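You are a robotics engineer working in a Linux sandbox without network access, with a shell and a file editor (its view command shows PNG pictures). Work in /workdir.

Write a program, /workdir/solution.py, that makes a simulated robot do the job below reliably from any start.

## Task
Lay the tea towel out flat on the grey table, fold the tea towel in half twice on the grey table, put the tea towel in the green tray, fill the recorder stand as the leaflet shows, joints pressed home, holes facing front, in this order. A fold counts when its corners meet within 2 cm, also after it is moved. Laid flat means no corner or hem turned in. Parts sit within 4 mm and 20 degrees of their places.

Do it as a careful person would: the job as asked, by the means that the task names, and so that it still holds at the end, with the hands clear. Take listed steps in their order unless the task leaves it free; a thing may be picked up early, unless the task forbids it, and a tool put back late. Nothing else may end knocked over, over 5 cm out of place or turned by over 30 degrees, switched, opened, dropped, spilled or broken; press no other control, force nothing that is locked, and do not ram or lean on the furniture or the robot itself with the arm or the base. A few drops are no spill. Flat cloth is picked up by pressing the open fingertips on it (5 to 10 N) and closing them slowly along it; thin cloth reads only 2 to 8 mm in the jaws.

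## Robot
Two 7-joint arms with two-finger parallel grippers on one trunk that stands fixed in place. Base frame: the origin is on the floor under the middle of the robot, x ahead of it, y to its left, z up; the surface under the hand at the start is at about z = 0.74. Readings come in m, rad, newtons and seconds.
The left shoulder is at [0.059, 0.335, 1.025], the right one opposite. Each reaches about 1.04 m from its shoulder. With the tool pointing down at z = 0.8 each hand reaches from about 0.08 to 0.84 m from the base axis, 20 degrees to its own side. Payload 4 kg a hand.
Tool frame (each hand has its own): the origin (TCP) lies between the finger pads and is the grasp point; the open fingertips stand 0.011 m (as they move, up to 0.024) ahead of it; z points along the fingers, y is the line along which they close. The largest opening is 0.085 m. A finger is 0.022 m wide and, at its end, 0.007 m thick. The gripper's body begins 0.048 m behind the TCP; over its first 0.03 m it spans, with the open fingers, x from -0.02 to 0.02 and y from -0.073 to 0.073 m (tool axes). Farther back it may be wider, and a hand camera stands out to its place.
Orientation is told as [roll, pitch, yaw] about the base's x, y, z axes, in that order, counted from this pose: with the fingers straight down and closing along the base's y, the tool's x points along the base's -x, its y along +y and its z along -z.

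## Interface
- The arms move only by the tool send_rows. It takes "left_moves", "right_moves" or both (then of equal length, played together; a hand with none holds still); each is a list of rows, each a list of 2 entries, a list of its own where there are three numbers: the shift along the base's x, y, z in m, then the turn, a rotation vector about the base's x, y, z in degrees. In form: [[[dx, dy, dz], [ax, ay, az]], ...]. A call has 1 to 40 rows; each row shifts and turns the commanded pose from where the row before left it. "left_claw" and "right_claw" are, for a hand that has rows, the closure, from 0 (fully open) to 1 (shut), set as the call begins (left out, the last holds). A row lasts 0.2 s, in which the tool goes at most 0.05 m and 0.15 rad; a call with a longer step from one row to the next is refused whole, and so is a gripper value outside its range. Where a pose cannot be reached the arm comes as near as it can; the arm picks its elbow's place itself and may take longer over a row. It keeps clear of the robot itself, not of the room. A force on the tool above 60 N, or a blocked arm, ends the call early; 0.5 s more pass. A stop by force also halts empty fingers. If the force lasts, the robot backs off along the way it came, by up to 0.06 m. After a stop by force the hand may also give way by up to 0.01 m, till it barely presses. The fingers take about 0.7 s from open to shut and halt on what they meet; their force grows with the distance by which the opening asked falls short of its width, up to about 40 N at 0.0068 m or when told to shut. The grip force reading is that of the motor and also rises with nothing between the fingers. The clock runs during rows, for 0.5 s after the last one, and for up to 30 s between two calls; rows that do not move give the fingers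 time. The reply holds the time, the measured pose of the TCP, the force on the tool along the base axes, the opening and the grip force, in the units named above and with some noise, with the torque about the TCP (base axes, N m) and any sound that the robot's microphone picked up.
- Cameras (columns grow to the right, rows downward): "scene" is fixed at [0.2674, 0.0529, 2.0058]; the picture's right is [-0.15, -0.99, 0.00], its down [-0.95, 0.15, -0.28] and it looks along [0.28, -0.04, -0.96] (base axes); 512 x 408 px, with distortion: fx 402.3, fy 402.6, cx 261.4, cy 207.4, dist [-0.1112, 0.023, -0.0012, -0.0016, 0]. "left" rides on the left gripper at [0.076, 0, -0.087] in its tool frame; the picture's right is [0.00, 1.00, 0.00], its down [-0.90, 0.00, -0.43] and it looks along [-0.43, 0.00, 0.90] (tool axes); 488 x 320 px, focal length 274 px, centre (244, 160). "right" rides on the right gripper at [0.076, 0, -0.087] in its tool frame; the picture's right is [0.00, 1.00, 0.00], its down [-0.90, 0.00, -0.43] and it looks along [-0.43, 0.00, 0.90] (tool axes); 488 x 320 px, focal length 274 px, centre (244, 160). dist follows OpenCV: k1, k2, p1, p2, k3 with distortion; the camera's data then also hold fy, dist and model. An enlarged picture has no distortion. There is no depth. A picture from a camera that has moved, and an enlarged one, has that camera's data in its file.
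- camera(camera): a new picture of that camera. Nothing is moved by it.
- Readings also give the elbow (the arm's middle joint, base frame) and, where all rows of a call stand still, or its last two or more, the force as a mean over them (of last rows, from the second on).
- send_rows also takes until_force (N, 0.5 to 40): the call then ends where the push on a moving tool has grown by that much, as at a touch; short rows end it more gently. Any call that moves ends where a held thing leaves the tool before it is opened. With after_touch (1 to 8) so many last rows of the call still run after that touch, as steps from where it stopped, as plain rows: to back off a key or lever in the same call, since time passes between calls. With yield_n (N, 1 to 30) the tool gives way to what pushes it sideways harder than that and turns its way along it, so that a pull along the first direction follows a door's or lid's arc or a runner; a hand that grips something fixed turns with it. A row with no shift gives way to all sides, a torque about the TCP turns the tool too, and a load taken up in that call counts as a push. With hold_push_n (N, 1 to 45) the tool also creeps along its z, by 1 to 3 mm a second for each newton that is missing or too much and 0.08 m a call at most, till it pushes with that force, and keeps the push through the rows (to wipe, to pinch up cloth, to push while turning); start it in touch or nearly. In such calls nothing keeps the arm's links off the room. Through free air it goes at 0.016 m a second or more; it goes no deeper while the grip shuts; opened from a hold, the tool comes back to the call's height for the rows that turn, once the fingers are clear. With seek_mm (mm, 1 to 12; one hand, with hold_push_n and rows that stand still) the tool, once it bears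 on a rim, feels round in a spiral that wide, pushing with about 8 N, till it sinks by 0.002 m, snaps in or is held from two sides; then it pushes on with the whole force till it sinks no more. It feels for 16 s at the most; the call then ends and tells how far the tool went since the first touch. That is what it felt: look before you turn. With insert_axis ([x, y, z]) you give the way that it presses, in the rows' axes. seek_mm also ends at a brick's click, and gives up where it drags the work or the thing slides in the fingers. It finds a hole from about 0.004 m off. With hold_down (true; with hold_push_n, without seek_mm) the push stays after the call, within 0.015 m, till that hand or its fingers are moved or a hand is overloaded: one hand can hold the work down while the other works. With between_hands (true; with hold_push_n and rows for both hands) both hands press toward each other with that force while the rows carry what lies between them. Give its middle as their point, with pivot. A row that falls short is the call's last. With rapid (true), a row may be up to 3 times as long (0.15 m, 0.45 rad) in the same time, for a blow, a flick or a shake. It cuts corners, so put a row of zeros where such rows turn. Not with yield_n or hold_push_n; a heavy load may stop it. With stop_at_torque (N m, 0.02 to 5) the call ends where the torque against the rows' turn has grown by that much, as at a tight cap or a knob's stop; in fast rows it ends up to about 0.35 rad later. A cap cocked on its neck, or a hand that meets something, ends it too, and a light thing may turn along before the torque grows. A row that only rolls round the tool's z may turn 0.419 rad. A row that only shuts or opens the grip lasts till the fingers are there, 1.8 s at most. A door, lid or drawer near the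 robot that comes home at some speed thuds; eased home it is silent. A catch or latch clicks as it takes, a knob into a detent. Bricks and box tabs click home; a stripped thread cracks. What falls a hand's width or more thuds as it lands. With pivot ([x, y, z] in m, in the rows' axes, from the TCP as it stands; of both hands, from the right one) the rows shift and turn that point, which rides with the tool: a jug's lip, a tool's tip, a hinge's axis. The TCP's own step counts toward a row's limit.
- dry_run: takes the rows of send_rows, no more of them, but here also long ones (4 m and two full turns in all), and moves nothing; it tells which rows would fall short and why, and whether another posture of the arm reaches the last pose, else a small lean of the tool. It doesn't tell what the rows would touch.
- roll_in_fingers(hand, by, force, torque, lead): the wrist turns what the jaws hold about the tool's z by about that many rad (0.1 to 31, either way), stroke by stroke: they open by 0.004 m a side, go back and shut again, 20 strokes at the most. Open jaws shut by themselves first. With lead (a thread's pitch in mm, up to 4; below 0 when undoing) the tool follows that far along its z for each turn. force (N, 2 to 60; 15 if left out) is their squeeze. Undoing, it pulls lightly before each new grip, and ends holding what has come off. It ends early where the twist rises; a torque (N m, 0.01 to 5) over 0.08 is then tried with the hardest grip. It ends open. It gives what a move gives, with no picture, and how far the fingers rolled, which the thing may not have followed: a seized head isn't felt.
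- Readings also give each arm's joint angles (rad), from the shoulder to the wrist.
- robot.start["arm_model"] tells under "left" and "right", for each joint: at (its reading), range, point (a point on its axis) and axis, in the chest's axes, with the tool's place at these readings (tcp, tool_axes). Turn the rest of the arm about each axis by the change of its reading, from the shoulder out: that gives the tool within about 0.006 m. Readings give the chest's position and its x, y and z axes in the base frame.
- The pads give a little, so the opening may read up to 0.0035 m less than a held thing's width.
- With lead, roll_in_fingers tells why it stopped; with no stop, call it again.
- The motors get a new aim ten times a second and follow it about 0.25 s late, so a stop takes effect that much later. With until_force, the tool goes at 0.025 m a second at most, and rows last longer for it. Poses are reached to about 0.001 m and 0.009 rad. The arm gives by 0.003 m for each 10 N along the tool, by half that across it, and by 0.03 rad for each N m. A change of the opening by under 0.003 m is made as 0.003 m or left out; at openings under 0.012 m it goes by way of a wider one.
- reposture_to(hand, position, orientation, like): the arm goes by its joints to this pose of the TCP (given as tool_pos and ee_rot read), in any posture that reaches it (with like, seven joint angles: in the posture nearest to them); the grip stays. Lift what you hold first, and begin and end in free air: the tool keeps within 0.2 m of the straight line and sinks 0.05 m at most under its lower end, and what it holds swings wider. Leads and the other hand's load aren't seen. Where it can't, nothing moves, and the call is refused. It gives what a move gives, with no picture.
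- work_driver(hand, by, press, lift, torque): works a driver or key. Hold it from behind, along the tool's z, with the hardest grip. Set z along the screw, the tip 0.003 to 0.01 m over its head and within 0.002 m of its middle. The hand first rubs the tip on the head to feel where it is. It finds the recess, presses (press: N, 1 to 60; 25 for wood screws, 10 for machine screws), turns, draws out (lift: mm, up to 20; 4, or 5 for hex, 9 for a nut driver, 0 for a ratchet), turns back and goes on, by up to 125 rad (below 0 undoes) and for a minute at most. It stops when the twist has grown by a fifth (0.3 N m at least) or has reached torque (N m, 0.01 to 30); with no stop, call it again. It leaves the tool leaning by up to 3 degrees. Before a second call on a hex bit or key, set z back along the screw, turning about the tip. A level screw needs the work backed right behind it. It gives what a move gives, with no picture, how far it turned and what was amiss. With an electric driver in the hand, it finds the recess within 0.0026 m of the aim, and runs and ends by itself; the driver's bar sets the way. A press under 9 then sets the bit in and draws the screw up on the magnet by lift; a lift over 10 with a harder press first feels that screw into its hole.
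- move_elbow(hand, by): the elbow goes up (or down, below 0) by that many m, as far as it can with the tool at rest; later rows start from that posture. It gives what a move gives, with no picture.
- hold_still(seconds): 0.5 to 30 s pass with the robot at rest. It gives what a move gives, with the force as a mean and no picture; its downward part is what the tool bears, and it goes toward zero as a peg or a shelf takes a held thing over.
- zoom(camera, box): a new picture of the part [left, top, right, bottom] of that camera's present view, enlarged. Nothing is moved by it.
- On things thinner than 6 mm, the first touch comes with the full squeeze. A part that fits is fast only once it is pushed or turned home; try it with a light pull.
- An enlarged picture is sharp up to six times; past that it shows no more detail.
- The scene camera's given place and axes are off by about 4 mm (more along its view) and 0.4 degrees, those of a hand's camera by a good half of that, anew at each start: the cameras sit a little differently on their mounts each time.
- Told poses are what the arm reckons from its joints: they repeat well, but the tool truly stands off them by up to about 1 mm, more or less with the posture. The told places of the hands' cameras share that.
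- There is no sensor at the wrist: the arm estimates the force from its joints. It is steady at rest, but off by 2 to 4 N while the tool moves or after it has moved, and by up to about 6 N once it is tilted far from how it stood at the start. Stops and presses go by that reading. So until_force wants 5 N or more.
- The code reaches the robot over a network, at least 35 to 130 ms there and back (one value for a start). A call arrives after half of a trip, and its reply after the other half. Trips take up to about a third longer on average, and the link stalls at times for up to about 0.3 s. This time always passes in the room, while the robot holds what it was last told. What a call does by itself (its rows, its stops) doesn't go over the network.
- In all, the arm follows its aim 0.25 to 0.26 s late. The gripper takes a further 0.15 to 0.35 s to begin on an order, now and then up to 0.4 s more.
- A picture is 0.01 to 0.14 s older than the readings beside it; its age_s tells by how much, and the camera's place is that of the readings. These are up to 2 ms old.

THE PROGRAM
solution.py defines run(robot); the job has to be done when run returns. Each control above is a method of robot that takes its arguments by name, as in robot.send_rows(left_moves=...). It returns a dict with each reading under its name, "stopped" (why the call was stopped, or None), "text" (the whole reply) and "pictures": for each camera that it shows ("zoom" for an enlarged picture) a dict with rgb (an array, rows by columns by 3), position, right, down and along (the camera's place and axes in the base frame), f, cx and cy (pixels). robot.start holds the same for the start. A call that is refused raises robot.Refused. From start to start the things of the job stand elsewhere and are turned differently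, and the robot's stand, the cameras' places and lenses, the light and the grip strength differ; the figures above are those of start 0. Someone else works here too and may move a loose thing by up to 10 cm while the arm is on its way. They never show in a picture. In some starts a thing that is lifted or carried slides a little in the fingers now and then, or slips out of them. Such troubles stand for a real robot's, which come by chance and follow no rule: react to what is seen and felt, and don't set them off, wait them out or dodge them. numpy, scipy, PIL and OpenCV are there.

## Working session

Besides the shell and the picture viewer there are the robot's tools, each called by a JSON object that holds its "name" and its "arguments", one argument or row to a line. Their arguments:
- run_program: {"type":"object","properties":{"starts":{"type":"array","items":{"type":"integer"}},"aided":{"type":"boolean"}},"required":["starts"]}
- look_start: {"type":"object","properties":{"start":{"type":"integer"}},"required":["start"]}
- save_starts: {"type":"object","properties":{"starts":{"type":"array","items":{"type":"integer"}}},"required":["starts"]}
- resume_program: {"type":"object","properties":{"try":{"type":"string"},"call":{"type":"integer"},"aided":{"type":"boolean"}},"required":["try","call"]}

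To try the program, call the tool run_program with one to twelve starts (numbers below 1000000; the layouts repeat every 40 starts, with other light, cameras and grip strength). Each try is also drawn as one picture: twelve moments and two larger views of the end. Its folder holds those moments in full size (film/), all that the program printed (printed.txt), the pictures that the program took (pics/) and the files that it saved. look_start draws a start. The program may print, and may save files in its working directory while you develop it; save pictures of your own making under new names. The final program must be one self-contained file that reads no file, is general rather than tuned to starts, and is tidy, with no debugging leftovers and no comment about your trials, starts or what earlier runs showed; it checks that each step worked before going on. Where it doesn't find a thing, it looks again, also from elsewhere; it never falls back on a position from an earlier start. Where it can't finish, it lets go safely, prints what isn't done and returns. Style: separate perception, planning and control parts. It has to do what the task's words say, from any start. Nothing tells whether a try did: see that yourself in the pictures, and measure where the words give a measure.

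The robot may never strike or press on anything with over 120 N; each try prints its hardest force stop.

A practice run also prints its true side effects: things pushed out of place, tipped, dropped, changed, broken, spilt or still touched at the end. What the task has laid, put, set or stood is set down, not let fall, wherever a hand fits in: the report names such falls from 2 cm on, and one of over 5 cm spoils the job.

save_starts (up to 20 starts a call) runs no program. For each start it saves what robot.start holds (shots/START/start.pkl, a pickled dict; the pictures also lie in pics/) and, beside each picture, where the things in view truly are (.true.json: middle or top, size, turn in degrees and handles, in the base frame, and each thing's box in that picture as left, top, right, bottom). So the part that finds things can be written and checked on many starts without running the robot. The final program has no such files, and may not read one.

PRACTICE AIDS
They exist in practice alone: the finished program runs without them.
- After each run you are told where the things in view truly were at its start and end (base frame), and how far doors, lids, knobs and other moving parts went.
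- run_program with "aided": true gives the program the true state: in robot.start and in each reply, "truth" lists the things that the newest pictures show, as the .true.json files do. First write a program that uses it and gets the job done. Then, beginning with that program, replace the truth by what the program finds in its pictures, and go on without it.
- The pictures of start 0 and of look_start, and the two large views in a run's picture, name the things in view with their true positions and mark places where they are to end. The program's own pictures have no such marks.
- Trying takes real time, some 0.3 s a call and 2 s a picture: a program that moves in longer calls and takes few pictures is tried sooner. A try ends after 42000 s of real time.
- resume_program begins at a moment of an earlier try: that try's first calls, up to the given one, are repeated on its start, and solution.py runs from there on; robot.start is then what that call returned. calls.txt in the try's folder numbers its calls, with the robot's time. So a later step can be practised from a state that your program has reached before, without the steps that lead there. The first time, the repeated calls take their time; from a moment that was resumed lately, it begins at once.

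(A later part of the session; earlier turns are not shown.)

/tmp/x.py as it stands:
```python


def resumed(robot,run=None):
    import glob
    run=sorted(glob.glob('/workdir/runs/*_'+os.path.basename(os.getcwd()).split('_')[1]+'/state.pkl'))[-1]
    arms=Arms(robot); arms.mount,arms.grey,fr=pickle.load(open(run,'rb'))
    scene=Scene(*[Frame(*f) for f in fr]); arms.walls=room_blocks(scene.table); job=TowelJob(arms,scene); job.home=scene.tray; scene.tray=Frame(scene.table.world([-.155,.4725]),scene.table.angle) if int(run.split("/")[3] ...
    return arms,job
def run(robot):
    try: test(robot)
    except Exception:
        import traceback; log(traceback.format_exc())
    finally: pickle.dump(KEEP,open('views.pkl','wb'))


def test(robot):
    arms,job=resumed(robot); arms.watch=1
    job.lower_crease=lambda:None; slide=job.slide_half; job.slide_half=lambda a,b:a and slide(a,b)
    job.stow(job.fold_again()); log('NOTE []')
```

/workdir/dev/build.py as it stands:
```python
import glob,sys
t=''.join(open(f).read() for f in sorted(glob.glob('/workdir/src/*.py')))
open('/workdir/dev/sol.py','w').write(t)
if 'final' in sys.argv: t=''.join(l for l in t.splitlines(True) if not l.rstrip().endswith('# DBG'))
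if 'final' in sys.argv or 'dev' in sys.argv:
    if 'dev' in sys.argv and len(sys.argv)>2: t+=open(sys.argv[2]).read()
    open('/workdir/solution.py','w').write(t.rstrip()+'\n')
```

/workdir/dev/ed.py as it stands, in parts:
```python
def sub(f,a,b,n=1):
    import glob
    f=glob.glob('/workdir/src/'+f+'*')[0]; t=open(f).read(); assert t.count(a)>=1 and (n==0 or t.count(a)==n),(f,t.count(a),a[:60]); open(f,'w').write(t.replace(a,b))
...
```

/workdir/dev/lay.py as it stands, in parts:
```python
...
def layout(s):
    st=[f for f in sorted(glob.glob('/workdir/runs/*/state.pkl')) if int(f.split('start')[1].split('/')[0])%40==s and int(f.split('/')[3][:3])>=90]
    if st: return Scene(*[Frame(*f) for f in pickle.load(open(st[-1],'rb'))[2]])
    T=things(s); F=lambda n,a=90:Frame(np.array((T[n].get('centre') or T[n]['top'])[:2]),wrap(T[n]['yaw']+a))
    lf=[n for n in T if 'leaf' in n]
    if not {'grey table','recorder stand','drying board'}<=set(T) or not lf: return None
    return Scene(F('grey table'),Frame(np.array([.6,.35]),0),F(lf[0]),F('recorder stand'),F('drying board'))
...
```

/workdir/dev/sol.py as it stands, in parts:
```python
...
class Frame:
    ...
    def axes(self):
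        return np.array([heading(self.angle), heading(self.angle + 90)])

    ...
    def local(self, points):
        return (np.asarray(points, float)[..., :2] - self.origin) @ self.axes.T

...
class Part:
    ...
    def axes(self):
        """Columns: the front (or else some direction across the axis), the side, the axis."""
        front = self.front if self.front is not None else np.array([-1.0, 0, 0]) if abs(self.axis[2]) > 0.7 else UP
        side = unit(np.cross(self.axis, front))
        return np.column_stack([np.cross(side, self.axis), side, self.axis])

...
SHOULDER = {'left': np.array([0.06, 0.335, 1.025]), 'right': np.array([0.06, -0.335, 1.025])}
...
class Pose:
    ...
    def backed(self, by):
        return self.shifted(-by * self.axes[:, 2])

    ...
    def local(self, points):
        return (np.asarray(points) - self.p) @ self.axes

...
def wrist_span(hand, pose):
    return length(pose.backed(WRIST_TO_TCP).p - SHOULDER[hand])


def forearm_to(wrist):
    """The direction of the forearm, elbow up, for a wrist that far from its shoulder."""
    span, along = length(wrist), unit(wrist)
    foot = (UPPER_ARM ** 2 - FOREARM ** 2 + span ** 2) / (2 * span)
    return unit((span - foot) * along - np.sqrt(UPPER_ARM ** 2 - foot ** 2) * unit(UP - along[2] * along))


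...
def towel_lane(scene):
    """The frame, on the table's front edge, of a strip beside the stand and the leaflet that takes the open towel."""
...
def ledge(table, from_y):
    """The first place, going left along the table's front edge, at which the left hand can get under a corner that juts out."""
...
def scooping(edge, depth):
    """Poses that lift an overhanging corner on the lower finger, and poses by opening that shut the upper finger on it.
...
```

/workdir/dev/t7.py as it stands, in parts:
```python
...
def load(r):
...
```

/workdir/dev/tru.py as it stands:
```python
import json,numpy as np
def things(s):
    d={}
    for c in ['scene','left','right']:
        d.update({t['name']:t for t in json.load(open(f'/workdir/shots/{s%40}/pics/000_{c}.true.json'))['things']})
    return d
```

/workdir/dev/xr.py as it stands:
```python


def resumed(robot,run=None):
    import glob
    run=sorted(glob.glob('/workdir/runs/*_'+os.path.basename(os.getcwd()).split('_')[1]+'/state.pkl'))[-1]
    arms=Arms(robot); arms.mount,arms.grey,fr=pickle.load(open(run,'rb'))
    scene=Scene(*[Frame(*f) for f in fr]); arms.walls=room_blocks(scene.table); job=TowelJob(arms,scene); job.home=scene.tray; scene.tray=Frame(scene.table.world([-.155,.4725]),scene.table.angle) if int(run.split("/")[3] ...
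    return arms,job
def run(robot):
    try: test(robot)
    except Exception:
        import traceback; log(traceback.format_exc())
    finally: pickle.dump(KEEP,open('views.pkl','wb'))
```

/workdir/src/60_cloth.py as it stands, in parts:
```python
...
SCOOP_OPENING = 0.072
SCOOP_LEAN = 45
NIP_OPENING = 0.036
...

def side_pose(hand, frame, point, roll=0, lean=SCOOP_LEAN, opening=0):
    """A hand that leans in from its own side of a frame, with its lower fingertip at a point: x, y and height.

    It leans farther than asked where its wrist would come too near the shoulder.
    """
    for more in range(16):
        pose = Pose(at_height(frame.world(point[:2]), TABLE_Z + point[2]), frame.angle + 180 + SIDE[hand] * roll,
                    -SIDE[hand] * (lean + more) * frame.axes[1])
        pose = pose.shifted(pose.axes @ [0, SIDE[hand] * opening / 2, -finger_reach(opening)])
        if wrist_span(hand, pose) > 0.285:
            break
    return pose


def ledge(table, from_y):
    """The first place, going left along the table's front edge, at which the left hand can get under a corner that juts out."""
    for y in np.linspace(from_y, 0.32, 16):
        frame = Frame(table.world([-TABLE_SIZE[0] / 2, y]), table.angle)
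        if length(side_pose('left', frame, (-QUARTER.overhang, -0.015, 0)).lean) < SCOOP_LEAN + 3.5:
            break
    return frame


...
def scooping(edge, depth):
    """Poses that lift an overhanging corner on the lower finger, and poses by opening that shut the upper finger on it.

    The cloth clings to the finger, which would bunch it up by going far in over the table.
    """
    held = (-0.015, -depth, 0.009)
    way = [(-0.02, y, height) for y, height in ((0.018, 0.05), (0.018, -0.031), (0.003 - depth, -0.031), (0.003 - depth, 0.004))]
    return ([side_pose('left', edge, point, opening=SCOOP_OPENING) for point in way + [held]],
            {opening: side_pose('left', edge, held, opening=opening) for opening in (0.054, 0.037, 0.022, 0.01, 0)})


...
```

```bash
cd /workdir && cat dev/t35.py; cat dev/lay.py | head -60; cat dev/b.sh; cat dev/x22.py
```

```text
"""stow legs in all layouts: spans, wrist bend, pitch"""
from lay import *
for s in range(40):
    sc=layout(s)
    if not sc: continue
    lane=towel_lane(sc); ly=sc.table.local(lane.origin)[1]; edge=ledge(sc.table,ly+.035); place=at_ledge(edge,QUARTER); sc.tray=Frame(place+.26*edge.axes[0],edge.angle)
    legs=stowing(edge,{'left':np.array([-.008,-.025]),'right':np.array([0,-.13])},np.array([.26,0]))
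    e2=ledge(sc.table,max(ly+.08,.22)); fl=flipping(e2,{'left':np.array([-.008,-.019]),'right':np.array([-.01,-.17])},{'left':.255,'right':.255})
    bend=lambda L:max(np.degrees(np.arccos(forearm_to(l['left'].backed(.31).p-SHOULDER['left'])@l['left'].axes[:,2])) for l in L)
    print(s,'sp %.2f'%min(wrist_span(h,p) for l in legs for h,p in l.items()),'btw %d'%(1000*min(room_between(l,0) for l in legs)),'bend %d %d'%(bend(legs),bend(fl)),'@%d'%(bearing(legs[5]['left'].lean)-edge.angle),'r%d'%length(legs[5]['right'].lean),end=' | ' if s%3<2 else '\n')
import sys,glob; sys.path.insert(0,'/workdir/dev')
import sol; from sol import *
from tru import things
sol.log=lambda *a:None
def layout(s):
    st=[f for f in sorted(glob.glob('/workdir/runs/*/state.pkl')) if int(f.split('start')[1].split('/')[0])%40==s and int(f.split('/')[3][:3])>=90]
    if st: return Scene(*[Frame(*f) for f in pickle.load(open(st[-1],'rb'))[2]])
    T=things(s); F=lambda n,a=90:Frame(np.array((T[n].get('centre') or T[n]['top'])[:2]),wrap(T[n]['yaw']+a))
    lf=[n for n in T if 'leaf' in n]
    if not {'grey table','recorder stand','drying board'}<=set(T) or not lf: return None
    return Scene(F('grey table'),Frame(np.array([.6,.35]),0),F(lf[0]),F('recorder stand'),F('drying board'))
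if __name__=='__main__':
  for s in range(40):
    sc=layout(s)
    if not sc: print(s,'-',end=' | '); continue
    T=sc.table; lane=towel_lane(sc); b=lane.local(tray_berth(T).origin)
    ys=[T.local(f.corners(z))[:,1].max() for f,z in ((sc.stand,STAND_SIZE),(sc.leaflet,LEAFLET_SIZE+.02),(sc.board,BOARD_SIZE+.08))]
    print(s,'x%d a%d'%(100*lane.origin[0],T.angle),'slb'[np.argmax(ys)],'y%d'%(100*T.local(lane.origin)[1]),'tray %d gap %d'%(100*(b[0]-.14),100*(b[1]-.1125-.146)),end=' | ' if s%3<2 else '\n')
#!/bin/bash
cd /workdir; cat dev/xr.py dev/$1.py > /tmp/x.py; python dev/build.py dev /tmp/x.py; python -m py_compile solution.py


def test(robot):
    arms,job=resumed(robot); arms.watch=1
    job.lower_crease=lambda:None; slide=job.slide_half; job.slide_half=lambda a,b:a and slide(a,b)
    job.stow(job.fold_again()); log('NOTE []')
```

```bash
cd /workdir && cat src/65_grasps.py src/90_recorder.py src/99_run.py
```

```text
GRIP_HEIGHT = {'rod': 0.195, 'foot': 0.052, 'middle': 0.137, 'head': 0.098}
LYING_GRIP_HEIGHTS = {'rod': [0.192, 0.14, 0.09, 0.04], 'foot': [0.047, 0.03, 0.016], 'middle': [0.11, 0.08, 0.05], 'head': [0.065, 0.088, 0.04]}
FIT_DEPTH = {'rod': 0.024, 'foot': 0.034, 'middle': 0.016, 'head': 0.016}
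TIP_AHEAD = 0.024
MOST_LEAN = 52
LEAST_ROOM, AMPLE_ROOM = 0.002, 0.014


@dataclass(eq=False)
class Transfer:
    """The hand's poses for taking a part and for setting it on its target."""
    take: Pose
    put: Pose
    opening: float
    target: Part
    room: float
    seats: bool = False


def carried(part, start, end):
    """Where a held part is once the hand has gone from one pose to another."""
    return part.moved(end.p - start.p, end.axes @ start.axes.T, start.p)


def bringing(pose, part, target, near_yaw=180.0):
    """The pose in which a hand that holds the part in `pose` has it on the target."""
    if part.front is None or target.front is None:
        turn = Rotation.align_vectors([target.axis], [part.axis])[0].as_matrix()
    else:
        turn = target.axes @ part.axes.T
    return Pose.of(target.base + turn @ (pose.p - part.base), turn @ pose.axes, near_yaw)


def loaded_balls(pose, part):
    """The hand's balls with those of the part that it holds."""
    heights = np.linspace(0.005, part.length - 0.005, 14)
    return np.vstack([hand_balls(0.03), np.column_stack([pose.local(part.at(heights)), part.radius(heights)])])


def grasp_poses(part):
    """Poses whose jaws close across the part."""
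    if part.upright:
        heights, yaws, leans = [GRIP_HEIGHT[part.kind]], range(0, 360, 10), (0, -6, 6, -12, 12, -20, 20, -30, 30, -42, 42)
    else:
        part = replace(part, front=None)
        heights, yaws, leans = LYING_GRIP_HEIGHTS[part.kind], (-10, 0, 10, 170, 180, 190), range(-120, 121, 10)
    for height, yaw, lean in itertools.product(heights, yaws, leans):
        axes = part.axes @ Pose(np.zeros(3), yaw, heading(yaw) * lean).axes
        depth = 0.019
        if not part.upright:
            corner = 0.011 * abs(axes[2, 0]) + (part.radius(height) + 0.015) * abs(axes[2, 1])
            depth = (axis_height(part, height) - 0.0015 - corner) / max(-axes[2, 2], 1e-6)
        if depth > (-0.005 if part.kind == 'rod' and height > 0.18 and yaw % 180 == 0 else 0.001) and axes[2, 2] < -0.5:
            for depth in (depth, 0.003) if not part.upright and lean in (-90, 90) and depth > 0.006 else (depth,):
                yield unwound('right', Pose.of(part.at(height), axes).backed(TIP_AHEAD - min(depth, 0.019)))


def axis_height(part, along):
    """How high the axis of a lying part is above the table."""
    radii = PROFILES[part.kind][1]
    return np.interp(along, (0, 0.176), radii[[0, -1]]) if part.kind == 'rod' else radii.max()


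def hover_pose(transfer):
    """Above the target and a little aside, so that the camera sees both it and the part in the hand."""
    put = transfer.put
    return put.shifted(UP * (FIT_DEPTH[transfer.target.kind] + 0.04)).shifted(-0.022 * unit(put.axes[:2, 0]))


def pressing(scene, seat, yaw_now):
    """A pose with the fingertips above a part that stands too high on its seat."""
    for yaw in sorted(range(60, 301, 20), key=lambda yaw: abs(yaw - yaw_now)):
        pose = tip_pose('right', seat.top, yaw, scene.obstacles((seat.kind, seat.colour)), (0, -30, 30))
        if pose:
            return tip_pose('right', seat.top + (FIT_DEPTH[seat.kind] + 0.012) * UP, yaw, ways=(0, -30, 30))
    raise Trouble('there is no room to press it home')


def jaw_opening(part):
    return 2 * PROFILES[part.kind][1].max() + (0.014 if part.upright else 0.008)


def things_about(scene, part):
    """The two walls, and then what is near the part or reaches up to the arm."""
    things, places = scene.obstacles(but=(part.kind, part.colour)), np.array([part.base, part.top, part.base + 0.7 * UP])
    return things[:2] + [thing for thing in things[2:] if (thing.distance(places) < [0.25, 0.25, 0.6]).any()]


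def room_at(poses, balls, things):
    """The hand's clearance in the poses, as far as more of it matters; below zero if the arm cannot get there."""
    if length(poses[0].lean) > MOST_LEAN or not (in_reach('right', poses[0]) and in_reach('right', poses[-1])) \
            or clearance(np.array([[*poses[0].backed(WRIST_TO_TCP + 0.04).p, 0.095]]), things[:2]) < 0 \
            or clearance(forearm_balls('right', poses[0], 0.08), things[2:]) < 0.012:
        return -1.0
    balls = np.concatenate([placed(balls, pose) for pose in poses])
    return min(clearance(balls, things), AMPLE_ROOM) if min(balls[:, 2] - balls[:, 3]) > TABLE_Z - 0.006 else -1.0


def plan_putting(scene, part, take, targets):
    """The best way to set a part, held in the pose `take`, on one of the targets; None if there is none."""
    options, balls = [], hand_balls(jaw_opening(part))
    for target in targets:
        first, things = bringing(take, part, target), things_about(scene, target)
        for spin in range(0, 360, 20) if target.upright and (part.front is None or target.front is None) else (0,):
            turn = turned(UP, spin)
            put = unwound('right', Pose.of(target.base + turn @ (first.p - target.base), turn @ first.axes))
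            transfer = Transfer(take, put, jaw_opening(part), target, 0.0)
            transfer.room = room_at([put.shifted(-0.005 * UP), put.shifted(0.02 * UP), hover_pose(transfer)], balls, things)
            if transfer.room > LEAST_ROOM:
                options.append(transfer)
    return max(options, key=lambda option: option.room - 0.00001 * option.put.turn_to(take), default=None)


def clear_grasps(scene, part):
    """The poses in which the part can be taken, each after its clearance."""
    balls, things = hand_balls(jaw_opening(part)), things_about(scene, part)
    takes = [(room_at([take.shifted(UP * rise) for rise in (0, 0.025, 0.05, 0.075)], balls, things), take)
             for take in grasp_poses(part)]
    return [(room, take) for room, take in takes if room > LEAST_ROOM and clearance(placed(balls, take), [part]) > LEAST_ROOM]


def plan_transfer(scene, part, takes, targets, yaw_now):
    """The roomiest and most upright way to bring the part onto one of the targets; None if there is none."""
    def cost(take, put):
        looks_away = part.upright and put.axes[2, 0] < -0.25
        return 0.0002 * max(length(take.lean), length(put.lean)) + 0.00001 * abs(take.yaw - yaw_now) + 0.003 * looks_away

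    best_mark, best = -np.inf, None
    for room, take in sorted(takes, key=lambda option: cost(option[1], option[1]) - option[0]):
        if room - cost(take, take) <= best_mark + 0.001:
            break
        transfer = plan_putting(scene, part, take, targets)
        if transfer and min(room, transfer.room) - cost(take, transfer.put) > best_mark:
            best = replace(transfer, room=min(room, transfer.room))
            best_mark = best.room - cost(take, best.put)
    return best


def free_spots(scene, part, lying=False):
    """The part stood or laid on open places of the table, where it can be taken anew."""
    places = Grid(scene.table, TABLE_SIZE - 0.16, 0.03).points.reshape(-1, 2)
    places = places[np.abs(np.linalg.norm(places - SHOULDER['right'][:2], axis=1) - 0.53) < 0.13]
    room = np.array([thing.distance(at_height(places, TABLE_Z + 0.01)) for thing in scene.obstacles((part.kind, part.colour))])
    room = np.minimum(room[:2].min(0) - 0.13, room[2:].min(0))
    order = np.argsort(0.2 * np.linalg.norm(places - SHOULDER['right'][:2], axis=1) - np.minimum(room, 0.13))
    spots = [places[i] for i in order[:12:3] if room[i] > 0.04]
    if not lying:
        return [Part(part.kind, part.colour, at_height(place, TABLE_Z)) for place in spots]
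    axes = [at_height(heading(angle), 0.0) for angle in range(15, 360, 30)]
    return [Part(part.kind, part.colour, at_height(place, TABLE_Z + PROFILES[part.kind][1].max()) - axis * part.length / 2, axis)
            for place in spots[:2] for axis in axes]


def plan_next_move(scene, part, yaw_now, to_seat=True):
    """The transfer onto the part's seat; else one that stands it up; else one that lays it where it is easier to take."""
    takes, rod = clear_grasps(scene, part), part.kind == 'rod'
    seat = [scene.seat(part.kind, part.colour)] if to_seat else []
    if rod or (part.upright and part.front is not None):
        transfer = plan_transfer(scene, part, takes, seat, yaw_now)
        if transfer:
            return replace(transfer, seats=True)
    goals = seat if rod else free_spots(scene, part)
    transfer = plan_transfer(scene, part, takes, goals, yaw_now)
    if part.upright or not takes or (transfer and transfer.room > 0.6 * max(room for room, _ in takes)):
        return transfer
    for spot in free_spots(scene, part, lying=True):
        laying = plan_transfer(scene, part, takes, [spot], yaw_now)
        if laying and laying.room > 0.6 * max(room for room, _ in takes):
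            onward = plan_transfer(scene, spot, clear_grasps(scene, spot), goals[:2], yaw_now)
            if onward and onward.room > 0.008:
                return laying
    return transfer

PECKS = [np.zeros(2)] + [reach * heading(angle) for reach, count in ((0.0015, 6), (0.003, 12))
                         for angle in np.arange(count) * 360 / count]
BELOW = {'middle': 'foot', 'head': 'middle'}
FIRST_PUSH = {'rod': 6, 'foot': 40, 'middle': 16, 'head': 16}


class RecorderJob(Worker):
    """Fills the stand with the right hand, in the leaflet's order; the left hand only looks on."""

    def __init__(self, arms, scene):
        super().__init__(arms, scene)
        self.hold = None
        self.doubted = set()

    @property
    def pose(self):
        return self.arms.pose('right')

    @property
    def held(self):
        part, pose = self.hold
        return carried(part, pose, self.pose)

    def run(self):
        """Returns what is left undone."""
        self.survey_board()
        undone = {}
        for key in LEAFLET_ORDER:
            try:
                if (BELOW.get(key[0]), key[1]) in undone:
                    raise Trouble('the joint below it is missing')
                self.fit(key)
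            except Trouble as trouble:
                undone[key] = f'the {key[1]} {key[0]} is not in the stand ({trouble})'
        return list(undone.values())

    def views_round(self, place, distance):
        pictures = (self.look('right', at_height(place, TABLE_Z + 0.06), yaw, 30, distance) for yaw in (325, 250, 110, 35))
        return [picture for picture in pictures if picture]

    def survey_board(self):
        """Finds the board anew, and all loose parts on and about it."""
        pictures = self.views_round(self.scene.board.origin, 0.38)
        self.arms.tune('right', pictures)
        pictures = [self.arms.tuned('right', picture.data) for picture in pictures]
        self.scene.board = find_board(pictures, self.scene.table) or self.scene.board
        grid = Grid(self.scene.board, (0.56, 0.44), 0.003)
        self.scene.loose = {key: part for key, part in self.scene.loose.items()
                            if box_distance(*grid.frame.local(part.middle), (0.4, 0.3)) > 0}
        for key in sorted(LEAFLET_ORDER, key=lambda key: -PROFILES[key[0]][0, -1]):
            if key not in self.scene.fitted and key not in self.scene.loose:
                self.note(key, self.scene.search(pictures, key, grid))

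    def note(self, key, part):
        self.scene.loose.pop(key, None)
        if part:
            self.scene.loose[key] = part

    def seek(self, key):
        """Looks for a part that is not where it was last seen: about the board, then all over the table."""
        self.survey_board()
        for place in (self.scene.stand.origin, self.scene.table.world([-0.08, 0.12])):
            if key not in self.scene.loose:
                self.note(key, self.scene.search(self.views_round(place, 0.42), key, Grid(Frame(place, 0), (0.6, 0.7), 0.003)))
        if key not in self.scene.loose:
            raise Trouble('it was not found')

    def look_on(self, *view):
        """The left hand's picture, in a list that is empty if there is no place to look from."""
        picture = None
        with contextlib.suppress(Trouble):
            picture = self.look('left', *view)
        self.travel('left', REST['left'])
        return [picture] if picture else []

    def look_at(self, part, yaw):
        return self.look('right', part.at(0.55 * part.length), yaw, 40, 0.2 + part.length / 2, part.length + 0.02,
                         self.scene.parts((part.kind, part.colour)))

    def from_aside(self, part):
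        return self.look_on(part.middle, self.scene.stand.angle + 280, 55, 0.36, part.length + 0.05)

    def stand_has_moved(self):
        """Looks for the stand from aside, and notes where it is if that is elsewhere."""
        pictures = self.look_on(at_height(self.scene.stand.origin, STAND_TOP_Z), 280, 40, 0.5) + [self.arms.picture('right')]
        stand = find_stand(pictures, self.scene.table)
        if stand is None:
            raise Trouble('the stand was not found')
        stand = refitted_stand(pictures, stand)[0]
        moved = np.abs(stand.corners(STAND_SIZE) - self.scene.stand.corners(STAND_SIZE)).max() > 0.005
        if moved:
            self.scene.stand = stand
        return moved

    def fit(self, key):
        """Brings one part onto its seat and makes sure of it there."""
        last = Trouble('no grip on it suits its seat')
        for _ in range(12):
            try:
                log('FIT', key)  # DBG
                if self.hold:
                    self.recover(lying=True)
                if key not in self.scene.fitted:
                    self.advance(key)
                if key in self.scene.fitted:
                    return self.make_sure(self.scene.seat(*key))
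            except Trouble as trouble:
                log('TROUBLE', trouble)  # DBG
                last = trouble
                with contextlib.suppress(Trouble):
                    self.recover()
        raise last

    def advance(self, key):
        """Seats the part, or sets it down for a new grip if it lies or faces the wrong way, or else moves what hems it in."""
        part = self.inspect(key)
        transfer = plan_next_move(self.scene, part, self.pose.yaw)
        if transfer is None:
            part = self.inspect(self.neighbour(part))
            transfer = plan_next_move(self.scene, part, self.pose.yaw, to_seat=False)
        log('plan', transfer)  # DBG
        if transfer is None:
            raise Trouble('there is no room to take it')
        self.take(part, transfer)
        if transfer.seats:
            self.seat(transfer)
        else:
            self.set_down(transfer)

    def neighbour(self, part):
        """The loose part that most hems this one in."""
        apart = {key: part.distance(other.base[None])[0] for key, other in self.scene.loose.items() if other is not part}
        if min(apart.values(), default=1) > 0.12:
            raise Trouble('there is no room to take it')
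        return min(apart, key=apart.get)

    def recover(self, lying=False):
        """Backs off and sets down what the hand still holds."""
        raised = eased('right', self.pose.shifted(0.06 * UP), most=10)
        if raised and raised.p[2] < 1.15:
            self.arms.move({'right': raised})
        if self.hold and self.arms.gap('right') > 0.0015:
            spots = free_spots(self.scene, self.held, lying or self.held.axis[2] < 0.5)
            transfer = plan_putting(self.scene, self.held, self.pose, spots)
            if transfer is None:
                raise Trouble('there is no room to set it down')
            self.set_down(transfer)
        elif self.hold:
            self.note((self.held.kind, self.held.colour), None)
        self.hold = None

    def inspect(self, key):
        """Looks closely at a loose part, from one side after another till its holes show."""
        if key not in self.scene.loose:
            self.seek(key)
        part, pictures = self.scene.loose[key], []
        first = bearing(part.axis) + 60 if not part.upright else self.scene.board.angle if part.front is None else bearing(-part.front)
        yaws = [first + turn for turn in (0, 120, 240, 180, 60, 300)]
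        while yaws:
            picture = self.look_at(part, yaws.pop(0))
            if picture is None:
                continue
            pictures.append(picture)
            part = refitted(pictures, part, 0.002, *((0.0002, 1 if part.kind == 'rod' else 0.1) if part.upright else (0.001, 2)))
            log('inspect', part, agreement([picture], [part], 'base'), self.true(key))  # DBG
            if not shows(pictures, part):
                if len(pictures) == 1:
                    continue
                self.note(key, None)
                raise Trouble('it is not where it was seen')
            if part.kind == 'rod' or not part.upright:
                yaws = yaws if len(pictures) == 1 else []
                continue
            front = hole_direction(picture, part)
            if front is not None:
                settled = part.front is not None or abs(wrap(bearing(front) - bearing(picture.position - part.base))) < 50
                part, yaws = replace(part, front=front), [] if settled else [bearing(-front)]
        self.note(key, part)
        return part

    def take(self, part, transfer):
        self.grip(part, transfer)
        self.arms.go({'right': self.pose.shifted(0.045 * UP)}, step=0.012)
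        self.check_hold()

    def grip(self, part, transfer):
        """Checks from just above that the part is still there, and grips it. Glare may hide it, so it is doubted only once."""
        key = part.kind, part.colour
        self.travel('right', transfer.take.shifted(0.075 * UP), hand_balls(transfer.opening), key, opening=transfer.opening)
        picture = self.arms.close_up('right', part.middle, 0.14)
        log('hover', agreement([picture], [refitted([picture], part, 0.001, 0.0002, 0.1)], 'base', .003), refitted([picture], part, 0.001, 0.0002, 0.1), self.true(key))  # DBG
        if key not in self.doubted and not shows([picture], refitted([picture], part, 0.001, 0.0002, 0.1)):
            self.doubted.add(key)
            raise Trouble('it has been moved')
        self.arms.move({'right': transfer.take}, step=0.015, until_force=12)
        if not self.arms.arrived({'right': transfer.take}):
            raise Trouble('the fingers met something')
        self.arms.stay(['right'], opening=0)
        axis = unit(part.axis - (part.axis @ self.pose.axes[:, 1]) * self.pose.axes[:, 1])
        middle = part.at((self.pose.p - part.base) @ part.axis)
        centred = part.moved(-self.pose.local(middle)[1] * self.pose.axes[:, 1],
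                             Rotation.align_vectors([axis], [part.axis])[0].as_matrix(), middle)
        self.hold = centred, self.pose
        self.check_hold()

    def check_hold(self):
        if self.arms.gap('right') < 0.0015:
            raise Trouble('it is not in the fingers')

    def carry(self, transfer):
        self.travel('right', hover_pose(transfer), loaded_balls(self.pose, self.held), (self.held.kind, self.held.colour))
        self.check_hold()

    def look_at_held(self, seat):
        """Sees how the part sits in the fingers; returns the hand's own pictures."""
        aside = self.from_aside(self.held)
        pictures = [self.arms.picture('right'), self.arms.close_up('right', (self.held.base + seat.base) / 2, 0.11)]
        self.check_hold()
        end_on = length(np.cross(pictures[0].position - self.held.base, self.held.axis)) < 0.035
        if aside or not end_on:
            part, fit = refitted_in_hand(aside if end_on else pictures, aside, self.held, self.pose.p, self.pose.axes)
            log('in hand', self.pose.local(part.base) - self.pose.local(self.held.base), fit, len(aside), part, self.true((part.kind, part.colour)))  # DBG
            if fit > SEEN:
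                self.hold = part, self.pose
        return pictures

    def poise(self, target, above):
        """Holds the part in line with the target, a little above it."""
        goal = target.moved(above * UP)
        pose = bringing(self.pose, self.held, goal, self.pose.yaw)
        self.arms.go({'right': pose.shifted(0.004 * UP)}, {'right': pose}, step=0.015)
        for _ in range(3):
            miss = (goal.base - self.held.base)[:2]
            if length(miss) > 0.0005:
                self.arms.move({'right': self.pose.shifted(miss)})

    def push_down(self, by, force, step=0.003):
        """Lowers the hand by so much at most; returns whether it met that force."""
        return bool(self.arms.move({'right': self.pose.shifted(-by * UP)}, step=step, until_force=force))

    def release(self, opening):
        self.arms.stay(['right'], opening=opening)
        self.hold = None
        way = [self.pose.shifted(0.04 * UP), eased('right', self.pose.shifted(0.075 * UP))]
        self.arms.move(*({'right': pose} for pose in way if pose), step=0.02)

    def set_down(self, transfer):
        """Stands or lays the held part on the table."""
        self.carry(transfer)
        target = replace(transfer.target, front=None)
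        self.poise(target, 0.012)
        self.push_down(0.03, 6, 0.002)
        self.note((target.kind, target.colour), replace(target, base=at_height(self.held.base, target.base[2]), front=self.held.front))
        self.arms.stay(['right'], opening=transfer.opening + 0.01)
        self.arms.move({'right': self.pose.backed(0.04)}, step=0.02)
        self.release(transfer.opening + 0.01)

    def bring_to_stand(self, transfer):
        """Carries the part above its seat, and after the stand if that has been moved; returns the seat."""
        key = self.held.kind, self.held.colour
        for _ in range(3):
            self.carry(transfer)
            pictures = self.look_at_held(transfer.target)
            joints = [self.scene.seat(kind, colour) for kind, colour in self.scene.fitted if kind != 'rod']
            stand, fit = refitted_stand(pictures, self.scene.stand, joints)
            log('stand', stand, fit, self.arms.truth.get('recorder stand', {}).get('centre'))  # DBG
            if fit > SEEN:
                self.scene.stand = stand
            if fit > SEEN or not self.stand_has_moved():
                seat = self.scene.seat(*key)
                return replace(seat, base=socket_place(pictures[-1], seat.base)) if seat.kind == 'rod' else seat
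            transfer = plan_putting(self.scene, self.held, self.pose, [self.scene.seat(*key)])
            if transfer is None:
                break
        raise Trouble('the stand has been moved')

    def seat(self, transfer):
        """Feels the held part onto its seat, pushes it home and lets go of it."""
        seat = self.bring_to_stand(transfer)
        rod, depth = seat.kind == 'rod', FIT_DEPTH[seat.kind]
        short = lambda: self.held.base[2] - seat.base[2]
        self.arms.heard = ''
        for peck in PECKS:
            self.poise(seat.moved(at_height(peck, 0.0)), depth + 0.004)
            in_line, met = self.pose, self.push_down(short() + 0.016, FIRST_PUSH[seat.kind])
            self.check_hold()
            log('short', short())  # DBG
            if not met and self.arms.force('right')[2] < 8:
                raise Trouble('its seat was not felt')
            if short() < depth - (0.008 if rod else 0.003):
                break
        else:
            raise Trouble('it did not go in')
        self.push_home(seat, in_line)
        self.note((seat.kind, seat.colour), None)
        self.scene.fitted.append((seat.kind, seat.colour))
        self.release(transfer.opening)

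    def yet_to_snap(self, seat):
        return seat.kind in BELOW and 'snap' not in self.arms.heard

    def push_home(self, seat, in_line):
        """Pushes a held joint down till it snaps in; the hand gives sideways, and is steered back in line."""
        for by in (0.022, 0.01, 0.01):
            if self.yet_to_snap(seat) and self.arms.force('right')[2] < 34:
                self.arms.move({'right': in_line.at_z(self.pose.p[2] - by)}, step=0.002, until_force=40)

    def make_sure(self, seat):
        """Checks a part on its seat; presses it home and turns its holes to the front if need be."""
        if 'snap' not in self.arms.heard and (self.height_over(seat) > 0.004 or self.yet_to_snap(seat)):
            self.press_home(seat)
            if self.yet_to_snap(seat):
                self.twist(seat, seat)
            if 'snap' not in self.arms.heard and self.height_over(seat) > 0.007:
                raise Trouble('it does not go home')
        if seat.kind != 'rod':
            picture = self.look_at(seat, bearing(-seat.front))
            front = picture and hole_direction(picture, refitted([picture], seat, 0.002, 0.0002, 0.1))
            log('front', front is not None and wrap(bearing(front) - bearing(seat.front)), self.true((seat.kind, seat.colour)))  # DBG
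            if front is not None and abs(wrap(bearing(front) - bearing(seat.front))) > 10:
                self.twist(replace(seat, front=front), seat)
                raise Trouble('its holes do not face front')

    def height_over(self, seat):
        """How far above its seat a part stands that has been let go there."""
        pictures = [self.arms.close_up('right', seat.middle, 0.14), *self.from_aside(seat)]
        for turn in (0, 50, None):
            found = refitted_on_seat(pictures, seat, FIT_DEPTH[seat.kind])
            marks = [agreement(own, [found], 'base', 0.002) for own in (pictures, pictures[:1], pictures[-1:])]
            log('seated', found, found.base[2] - seat.base[2], np.array(marks), self.true((seat.kind, seat.colour)))  # DBG
            if max(marks) > SEEN * (1.7 if seat.kind == 'rod' else 1):
                return found.base[2] - seat.base[2]
            if turn is not None:
                pictures += filter(None, [self.look_at(seat, self.scene.stand.angle - 20 - turn)])
        self.scene.fitted.remove((seat.kind, seat.colour))
        raise Trouble('it is not on its seat')

    def press_home(self, seat):
        """Presses on the part's top with the fingertips, harder than the grip could."""
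        log('PRESS')  # DBG
        opening, pose = 0.015 * (seat.kind == 'foot'), pressing(self.scene, seat, self.pose.yaw)
        self.travel('right', pose, hand_balls(WIDEST), (seat.kind, seat.colour), opening=opening)
        self.arms.stay(['right'], 2)
        self.push_down(FIT_DEPTH[seat.kind] + 0.04, 6 if seat.kind == 'rod' else 40, 0.0025)
        self.release(opening)

    def twist(self, part, seat):
        """Grips a part on its seat, which sets it straight, turns it to the front and pushes it home."""
        log('TWIST')  # DBG
        transfer = plan_transfer(self.scene, part, clear_grasps(self.scene, part), [seat], self.pose.yaw)
        if transfer:
            self.grip(part, transfer)
            pose, self.hold = bringing(self.pose, self.held, replace(self.held, front=seat.front), self.pose.yaw), None
            self.arms.move({'right': pose})
            self.push_home(seat, pose)
            self.release(transfer.opening)

    def true(self, key):  # DBG
        t = self.arms.truth.get('cleaning rod' if key[0] == 'rod' else f'{key[1]} {key[0]} joint')  # DBG
        return t and ('T', t['centre'], t['tilt'], wrap(t['yaw'] - 90))  # DBG


def park(arms, scene):
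    """Takes the empty hands up and away from the work."""
    worker = Worker(arms, scene)
    for hand in HANDS:
        with contextlib.suppress(Trouble):
            worker.travel(hand, REST[hand])


def run(robot):
    arms, undone = Arms(robot), []
    try:
        scene = survey(arms)
        pickle.dump((arms.mount, arms.grey, [(f.origin, f.angle) for f in (scene.table, scene.tray, scene.leaflet, scene.stand, scene.board)]), open('state.pkl', 'wb')); arms.watch = 1  # DBG
        for job in (TowelJob, RecorderJob):
            undone += job(arms, scene).run()
            park(arms, scene)
            log('NOTE', undone, 'CALLS', arms.calls); arms.watch = 0  # DBG
    except Trouble as trouble:
        undone.append(f'the job was not begun ({trouble})')
    except Exception: import traceback; log(traceback.format_exc())  # DBG
    finally: pickle.dump(KEEP, open('views.pkl', 'wb'))  # DBG
    for line in undone:
        print('Not done:', line)
```

```bash
cd /workdir && cp -r src dev/src_ctx20a && python - <<'E'
import sys; sys.path.insert(0,'dev')
from ed import sub
sub('src/60_cloth.py','''    return ([side_pose('left', edge, point, opening=SCOOP_OPENING) for point in way + [held]],
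            {opening: side_pose('left', edge, held, opening=opening) for opening in (0.054, 0.037, 0.022, 0.01, 0)})''',
'''    return ([side_pose('left', edge, point, 0, SCOOP_LEAN, SCOOP_OPENING) for point in way + [held]],
            {opening: side_pose('left', edge, held, 0, SCOOP_LEAN, opening) for opening in (0.054, 0.037, 0.022, 0.01, 0)})''')
sub('src/60_cloth.py','SCOOP_LEAN = 45','SCOOP_LEAN = 60')
sub('src/60_cloth.py','roll=0, lean=SCOOP_LEAN, opening=0','roll=0, lean=45, opening=0')
sub('src/60_cloth.py','.lean) < SCOOP_LEAN + 3.5','.lean) < 48.5')
E
cat dev/ed.py; python dev/build.py; sed -n 1,140p src/50_reach.py
```

```text
def sub(f,a,b,n=1):
    import glob
    f=glob.glob('/workdir/src/'+f+'*')[0]; t=open(f).read(); assert t.count(a)>=1 and (n==0 or t.count(a)==n),(f,t.count(a),a[:60]); open(f,'w').write(t.replace(a,b))
def between(f,a,b,new):
    import glob
    f=glob.glob('/workdir/src/'+f+'*')[0]; t=open(f).read(); i=t.index(a); j=t.index(b,i+1) if b else len(t); open(f,'w').write(t[:i]+new+t[j:])

# ============================================================================
# Planning
# ============================================================================

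SHOULDER = {'left': np.array([0.06, 0.335, 1.025]), 'right': np.array([0.06, -0.335, 1.025])}
UPPER_ARM, FOREARM, WRIST_TO_TCP = 0.421, 0.314, 0.31
WIDEST = 0.0853
CAMERA_IN_TOOL = np.array([0.076, 0.0, -0.087])
CAMERA_TILT = 25.5
DOWN_AXES = np.diag([-1.0, 1.0, -1.0])


def lean_matrix(lean):
    return turned([lean[1], -lean[0], 0], 1)


class Pose:
    """A tool pose: turned by `yaw` about the vertical, then tipped so that the fingers point toward `lean`.

    The length of `lean` is the angle from straight down. At yaw 180 the camera is on the far side.
    """

    def __init__(self, p, yaw=180.0, lean=(0, 0)):
        self.p, self.yaw, self.lean = np.array(p, float), float(yaw), np.array(lean, float)
        self.axes = lean_matrix(self.lean) @ turned(UP, self.yaw) @ DOWN_AXES

    @staticmethod
    def of(p, axes, near_yaw=180.0):
        lean = unit(axes[:2, 2]) * np.degrees(np.arccos(np.clip(-axes[2, 2], -1, 1)))
        upright = lean_matrix(lean).T @ axes @ DOWN_AXES
        return Pose(p, near_yaw + wrap(bearing(upright[:, 0]) - near_yaw), lean)

    def shifted(self, by):
        return Pose(self.p + (at_height(by, 0.0) if len(by) == 2 else by), self.yaw, self.lean)

    def at_z(self, z):
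        return Pose(at_height(self.p, z), self.yaw, self.lean)

    def backed(self, by):
        return self.shifted(-by * self.axes[:, 2])

    def toward(self, other, t):
        return Pose(self.p + t * (other.p - self.p), self.yaw + t * (other.yaw - self.yaw),
                    self.lean + t * (other.lean - self.lean))

    def turn_to(self, other):
        return abs(other.yaw - self.yaw) + length(other.lean - self.lean)

    def world(self, points):
        return self.p + np.asarray(points) @ self.axes.T

    def local(self, points):
        return (np.asarray(points) - self.p) @ self.axes

    def __repr__(s): return f'<{np.round(s.p, 4).tolist()} y{s.yaw:.0f} l{length(s.lean):.0f}@{bearing(s.lean):.0f}>'  # DBG


def middle_yaw(hand, pose):
    """The yaw at which the last wrist joint is in the middle of its range."""
    return 180 + bearing(pose.backed(WRIST_TO_TCP).p - SHOULDER[hand])


def wrist_span(hand, pose):
    return length(pose.backed(WRIST_TO_TCP).p - SHOULDER[hand])


def forearm_to(wrist):
    """The direction of the forearm, elbow up, for a wrist that far from its shoulder."""
    span, along = length(wrist), unit(wrist)
    foot = (UPPER_ARM ** 2 - FOREARM ** 2 + span ** 2) / (2 * span)
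    return unit((span - foot) * along - np.sqrt(UPPER_ARM ** 2 - foot ** 2) * unit(UP - along[2] * along))


def in_reach(hand, pose, twist=158):
    """Whether the arm gets to the pose elbow up, with room in its joints.

    The wrist has to stay bent downward: where it straightens, the elbow swings out sideways.
    """
    wrist = pose.p - WRIST_TO_TCP * pose.axes[:, 2] - SHOULDER[hand]
    near_trunk = wrist[0] < 0.08 + 0.1 * max(0, -SIDE[hand] * wrist[1])
    if near_trunk or not 0.31 < length(wrist) < 0.71 or abs(pose.yaw - 180 - bearing(wrist)) > twist:
        return False
    forearm, outward = forearm_to(wrist), at_height(unit(wrist[:2]), 0.0)
    under = forearm[2] * outward - (forearm @ outward) * UP
    return forearm @ pose.axes[:, 2] > np.cos(np.radians(108)) and under @ pose.axes[:, 2] > 0.2


def eased(hand, pose, way=None, most=50):
    """The pose, leaned no more than the arm needs: along `way`, else along the line from the shoulder."""
    way = unit((pose.p - SHOULDER[hand])[:2]) if way is None else way
    options = (Pose(pose.p, pose.yaw, pose.lean + way * lean) for lean in sorted(range(-most, most + 1, 2), key=abs))
    return next((option for option in options if in_reach(hand, option, twist=np.inf)), None)


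def unwound(hand, pose):
    """The same pose with its yaw inside the last joint's range."""
    middle = middle_yaw(hand, pose)
    return Pose(pose.p, middle + wrap(pose.yaw - middle), pose.lean)


def eye(target, yaw, tilt, distance):
    """The pose whose camera looks at the target along `yaw`, `tilt` away from straight down."""
    pose = Pose(np.zeros(3), yaw, heading(yaw) * (tilt - CAMERA_TILT))
    sight = lean_matrix(heading(yaw) * tilt) @ -UP
    return pose.shifted(np.asarray(target) - sight * distance - pose.world(CAMERA_IN_TOOL))


def finger_reach(opening):
    """How far the fingertips stand ahead of the TCP."""
    return np.sqrt(0.0571 ** 2 - (opening / 2 - 0.0051) ** 2) - 0.032


def hand_balls(opening):
    """Balls (x, y, z, radius in the tool frame) that fill the fingers, the gripper, the camera and the wrist."""
    inner, tip = opening / 2, finger_reach(opening)
    links = [((inner + 0.0035, tip - 0.0035), (inner + 0.008, tip - 0.04), 0.011, 0.004),
             ((inner + 0.008, tip - 0.04), (inner + 0.0255, tip - 0.051), 0.0135, 0.007),
             ((inner + 0.0255, tip - 0.051), (0.062, -0.08), 0.0135, 0.007),
             ((inner + 0.008, tip - 0.046), (0.0132, -0.077), 0.0195, 0.007)]
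    balls = [(x, side * y, z, radius) for start, end, half_width, radius in links for y, z in np.linspace(start, end, 5)
             for x in np.linspace(radius - half_width, half_width - radius, 3) for side in (1, -1)]
    balls += [(0, y, -0.1, 0.034) for y in (-0.012, 0.012)] + [(0, 0, z, 0.046) for z in np.arange(-0.33, -0.12, 0.025)]
    balls += [(x, y, -0.102, 0.02) for x in (-0.038, 0.055, 0.08) for y in (-0.012, 0.012)]
    return np.array(balls)


def forearm_balls(hand, pose, swing=0.0):
    """Balls that fill the forearm, and the room that it takes if the elbow swings aside by that much."""
    wrist = pose.backed(WRIST_TO_TCP).p
    return np.array([[*(wrist - far * forearm_to(wrist - SHOULDER[hand])), 0.046 + swing * far / FOREARM]
                     for far in np.arange(0, FOREARM, 0.04)])


def placed(balls, pose):
    return np.column_stack([pose.world(balls[:, :3]), balls[:, 3]])


@dataclass(eq=False)
class Block:Traceback (most recent call last):
  File "<stdin>", line 3, in <module>
  File "/workdir/dev/ed.py", line 3, in sub
    f=glob.glob('/workdir/src/'+f+'*')[0]; t=open(f).read(); assert t.count(a)>=1 and (n==0 or t.count(a)==n),(f,t.count(a),a[:60]); open(f,'w').write(t.replace(a,b))
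      ~~~~~~~~~~~~~~~~~~~~~~~~~~~~~~~~^^^
IndexError: list index out of range
```

```bash
cd /workdir && python - <<'E'
import sys; sys.path.insert(0,'dev')
from ed import sub
sub('60','''    return ([side_pose('left', edge, point, opening=SCOOP_OPENING) for point in way + [held]],
            {opening: side_pose('left', edge, held, opening=opening) for opening in (0.054, 0.037, 0.022, 0.01, 0)})''',
'''    return ([side_pose('left', edge, point, 0, SCOOP_LEAN, SCOOP_OPENING) for point in way + [held]],
            {opening: side_pose('left', edge, held, 0, SCOOP_LEAN, opening) for opening in (0.054, 0.037, 0.022, 0.01, 0)})''')
sub('60','SCOOP_LEAN = 45','SCOOP_LEAN = 60')
sub('60','roll=0, lean=SCOOP_LEAN, opening=0','roll=0, lean=45, opening=0')
sub('60','.lean) < SCOOP_LEAN + 3.5','.lean) < 48.5')
E
python dev/build.py; cat > dev/t36.py <<'E'
"""scoop poses in all layouts: wrist span, bend"""
from lay import *
for s in range(40):
    sc=layout(s)
    if not sc: continue
    lane=towel_lane(sc); ly=sc.table.local(lane.origin)[1]; out=[]
    for e in (ledge(sc.table,ly+.035), ledge(sc.table,max(ly+.08,.22))):
      for L in (45,60):
        sol.SCOOP_LEAN=L
        lift,sh=scooping(e,.022); P=lift+list(sh.values())
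        bend=max(np.degrees(np.arccos(forearm_to(p.backed(.31).p-SHOULDER['left'])@p.axes[:,2])) for p in P)
        out.append('%d/%d'%(100*min(wrist_span('left',p) for p in P),bend))
    print(s,'x%d'%(100*lane.origin[0]),*out,end=' | ' if s%3<2 else '\n')
E
cd dev && python t36.py; python - <<'E'
import pickle,glob
s=pickle.load(open(sorted(glob.glob('/workdir/shots/*/start.pkl'))[0],'rb'))
m=s['arm_model']['left']
print(m.keys() if isinstance(m,dict) else m)
print([j['range'] for j in m['joints']] if 'joints' in m else m)
E
```

```text
0 x39 34/52 37/65 35/56 39/69 | 1 x39 30/47 32/60 31/49 34/62 | 2 x32 28/50 30/58 28/50 30/58
3 x29 28/50 30/59 28/49 30/59 | 4 x29 28/49 30/60 28/49 31/61 | 5 x42 34/45 34/60 34/48 35/62
6 x24 28/51 30/60 28/50 30/60 | 7 x39 33/47 35/61 34/50 36/63 | 8 x39 33/50 36/63 37/58 41/72
9 x28 28/49 30/60 28/49 31/61 | 10 x36 28/49 30/58 28/50 30/58 | 11 x32 28/49 30/59 28/50 32/62
12 x32 28/49 30/59 28/49 30/59 | 13 x28 28/49 30/59 28/49 30/59 | 14 x37 28/47 29/61 29/47 32/60
15 x32 29/50 33/62 31/53 35/67 | 16 x28 27/53 28/56 27/53 28/56 | 17 x43 38/49 39/63 40/58 44/72
18 x32 28/50 30/58 28/51 30/58 | 19 x32 28/50 30/58 28/50 30/58 | 20 x25 28/52 29/58 28/52 29/58
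21 x32 28/51 30/58 28/48 32/61 | 22 x25 28/50 30/60 28/50 30/59 | 23 x40 34/52 37/65 36/56 40/70
24 x30 28/50 29/58 28/50 29/58 | 25 x23 28/50 30/61 28/51 30/60 | 26 x33 28/48 31/60 29/50 33/63
27 x26 28/50 30/60 28/50 30/59 | 28 x34 28/50 30/58 28/48 31/60 | 29 x31 28/49 30/59 28/50 33/63
30 x44 38/52 40/66 41/61 45/75 | 31 x31 28/50 30/58 28/50 30/58 | 32 x41 36/49 37/63 37/53 39/67
33 x26 28/50 30/61 28/49 31/61 | 34 x36 28/51 30/58 28/48 31/60 | 35 x40 34/45 34/60 34/47 35/61
36 x26 28/50 30/61 28/50 30/60 | 37 x43 38/55 41/68 40/60 44/74 | 38 x35 28/49 30/59 28/47 31/59
39 x33 28/49 30/59 28/49 30/59 | dict_keys(['at', 'range', 'point', 'axis', 'slides', 'tcp', 'tool_axes'])
{'at': [-0.122, 0.50894, -0.73007, 1.34774, 0.33423, 1.409, 2.54417], 'range': [[-3.05433, 3.05433], [-2.19911, 2.19911], [-3.05433, 3.05433], [0.03491, 2.53073], [-3.05433, 3.05433], [-2.04204, 2.04204], [-3.05433, 3.05433]], 'point': [[0.06, 0.33, -0.1284], [0.0593, 0.3353, 0.0], [0.1603, 0.3541, 0.1837], [0.2589, 0.3614, 0.3695], [0.4259, 0.2406, 0.3381], [0.5122, 0.1816, 0.321], [0.5121, 0.1813, 0.1536]], 'axis': [[0.0, 0.0, -1.0], [-0.1217, 0.9926, 0.0], [0.4836, 0.0593, 0.8733], [0.4874, 0.8105, -0.3249], [0.816, -0.5552, -0.1608], [0.5624, 0.8269, -0.0011], [-0.0005, -0.0011, -1.0]], 'slides': [False, False, False, False, False, False, False], 'tcp': [0.512, 0.1811, 0.0115], 'tool_axes': [[-1.0, -0.0002, 0.0005], [-0.0002, 1.0, -0.0011], [-0.0005, -0.0011, -1.0]]}
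```

```bash
cd /workdir && dev/b.sh x22
```

```text
(no output)
```

{"name": "resume_program", "arguments": {
  "try": "100_start189",
  "call": 139,
  "aided": true
}}

```text
start 189: the program ran to its end; ended at 489 s after 88 calls; force stops 0; side effects: none; picture: runs/103_start189/film.png
truly, at the start (base frame, m): tea towel middle [0.66, 0.038, 0.756], its own corners [[0.544, 0.014, 0.781], [0.626, 0.038, 0.741], [0.81, -0.045, 0.756], [0.673, 0.183, 0.742]], 33% lying open; grey table top [0.632, 0.046, 0.74], turned -93.0 degrees; towel tray top [0.545, 0.413, 0.744], turned -89.0 degrees; recorder stand middle [0.588, -0.085, 0.765], turned -95.0 degrees; cleaning rod middle [0.658, -0.298, 0.855], turned -100.0 degrees; cream foot joint middle [0.478, -0.203, 0.781], turned -100.0 degrees; red foot joint middle [0.402, -0.258, 0.781], turned -100.0 degrees; blue foot joint middle [0.415, -0.191, 0.781], turned -100.0 degrees; cream middle joint middle [0.528, -0.281, 0.835], turned -100.0 degrees; cream head joint middle [0.604, -0.226, 0.811], turned -100.0 degrees; red middle joint middle [0.591, -0.293, 0.835], turned -100.0 degrees; red head joint middle [0.541, -0.214, 0.811], turned -100.0 degrees; blue middle joint middle [0.666, -0.237, 0.835], turned -100.0 degrees; blue head joint middle [0.438, -0.253, 0.766], turned -115.0 degrees; drying board middle [0.534, -0.248, 0.759], turned -100.0 degrees; green tray middle [0.545, 0.413, 0.755], turned -89.0 degrees
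truly, at the end (base frame, m): tea towel middle [0.64, 0.158, 0.749], its own corners [[0.547, 0.222, 0.746], [0.546, 0.217, 0.748], [0.55, 0.223, 0.754], [0.547, 0.22, 0.745]], 25% lying open; grey table top [0.632, 0.046, 0.74], turned -93.0 degrees; towel tray top [0.648, 0.141, 0.744], turned -93.0 degrees; recorder stand middle [0.588, -0.085, 0.765], turned -95.0 degrees; cleaning rod middle [0.658, -0.298, 0.855], turned -100.0 degrees; cream foot joint middle [0.478, -0.203, 0.781], turned -100.0 degrees; red foot joint middle [0.402, -0.258, 0.781], turned -100.0 degrees; blue foot joint middle [0.415, -0.191, 0.781], turned -100.0 degrees; cream middle joint middle [0.528, -0.281, 0.835], turned -100.0 degrees; cream head joint middle [0.604, -0.226, 0.811], turned -100.0 degrees; red middle joint middle [0.591, -0.293, 0.835], turned -100.0 degrees; red head joint middle [0.541, -0.214, 0.811], turned -100.0 degrees; blue middle joint middle [0.666, -0.237, 0.835], turned -100.0 degrees; blue head joint middle [0.438, -0.253, 0.766], turned -115.0 degrees; green tray middle [0.648, 0.141, 0.755], turned -93.0 degrees; drying board middle [0.534, -0.248, 0.759], turned -100.0 degrees
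```

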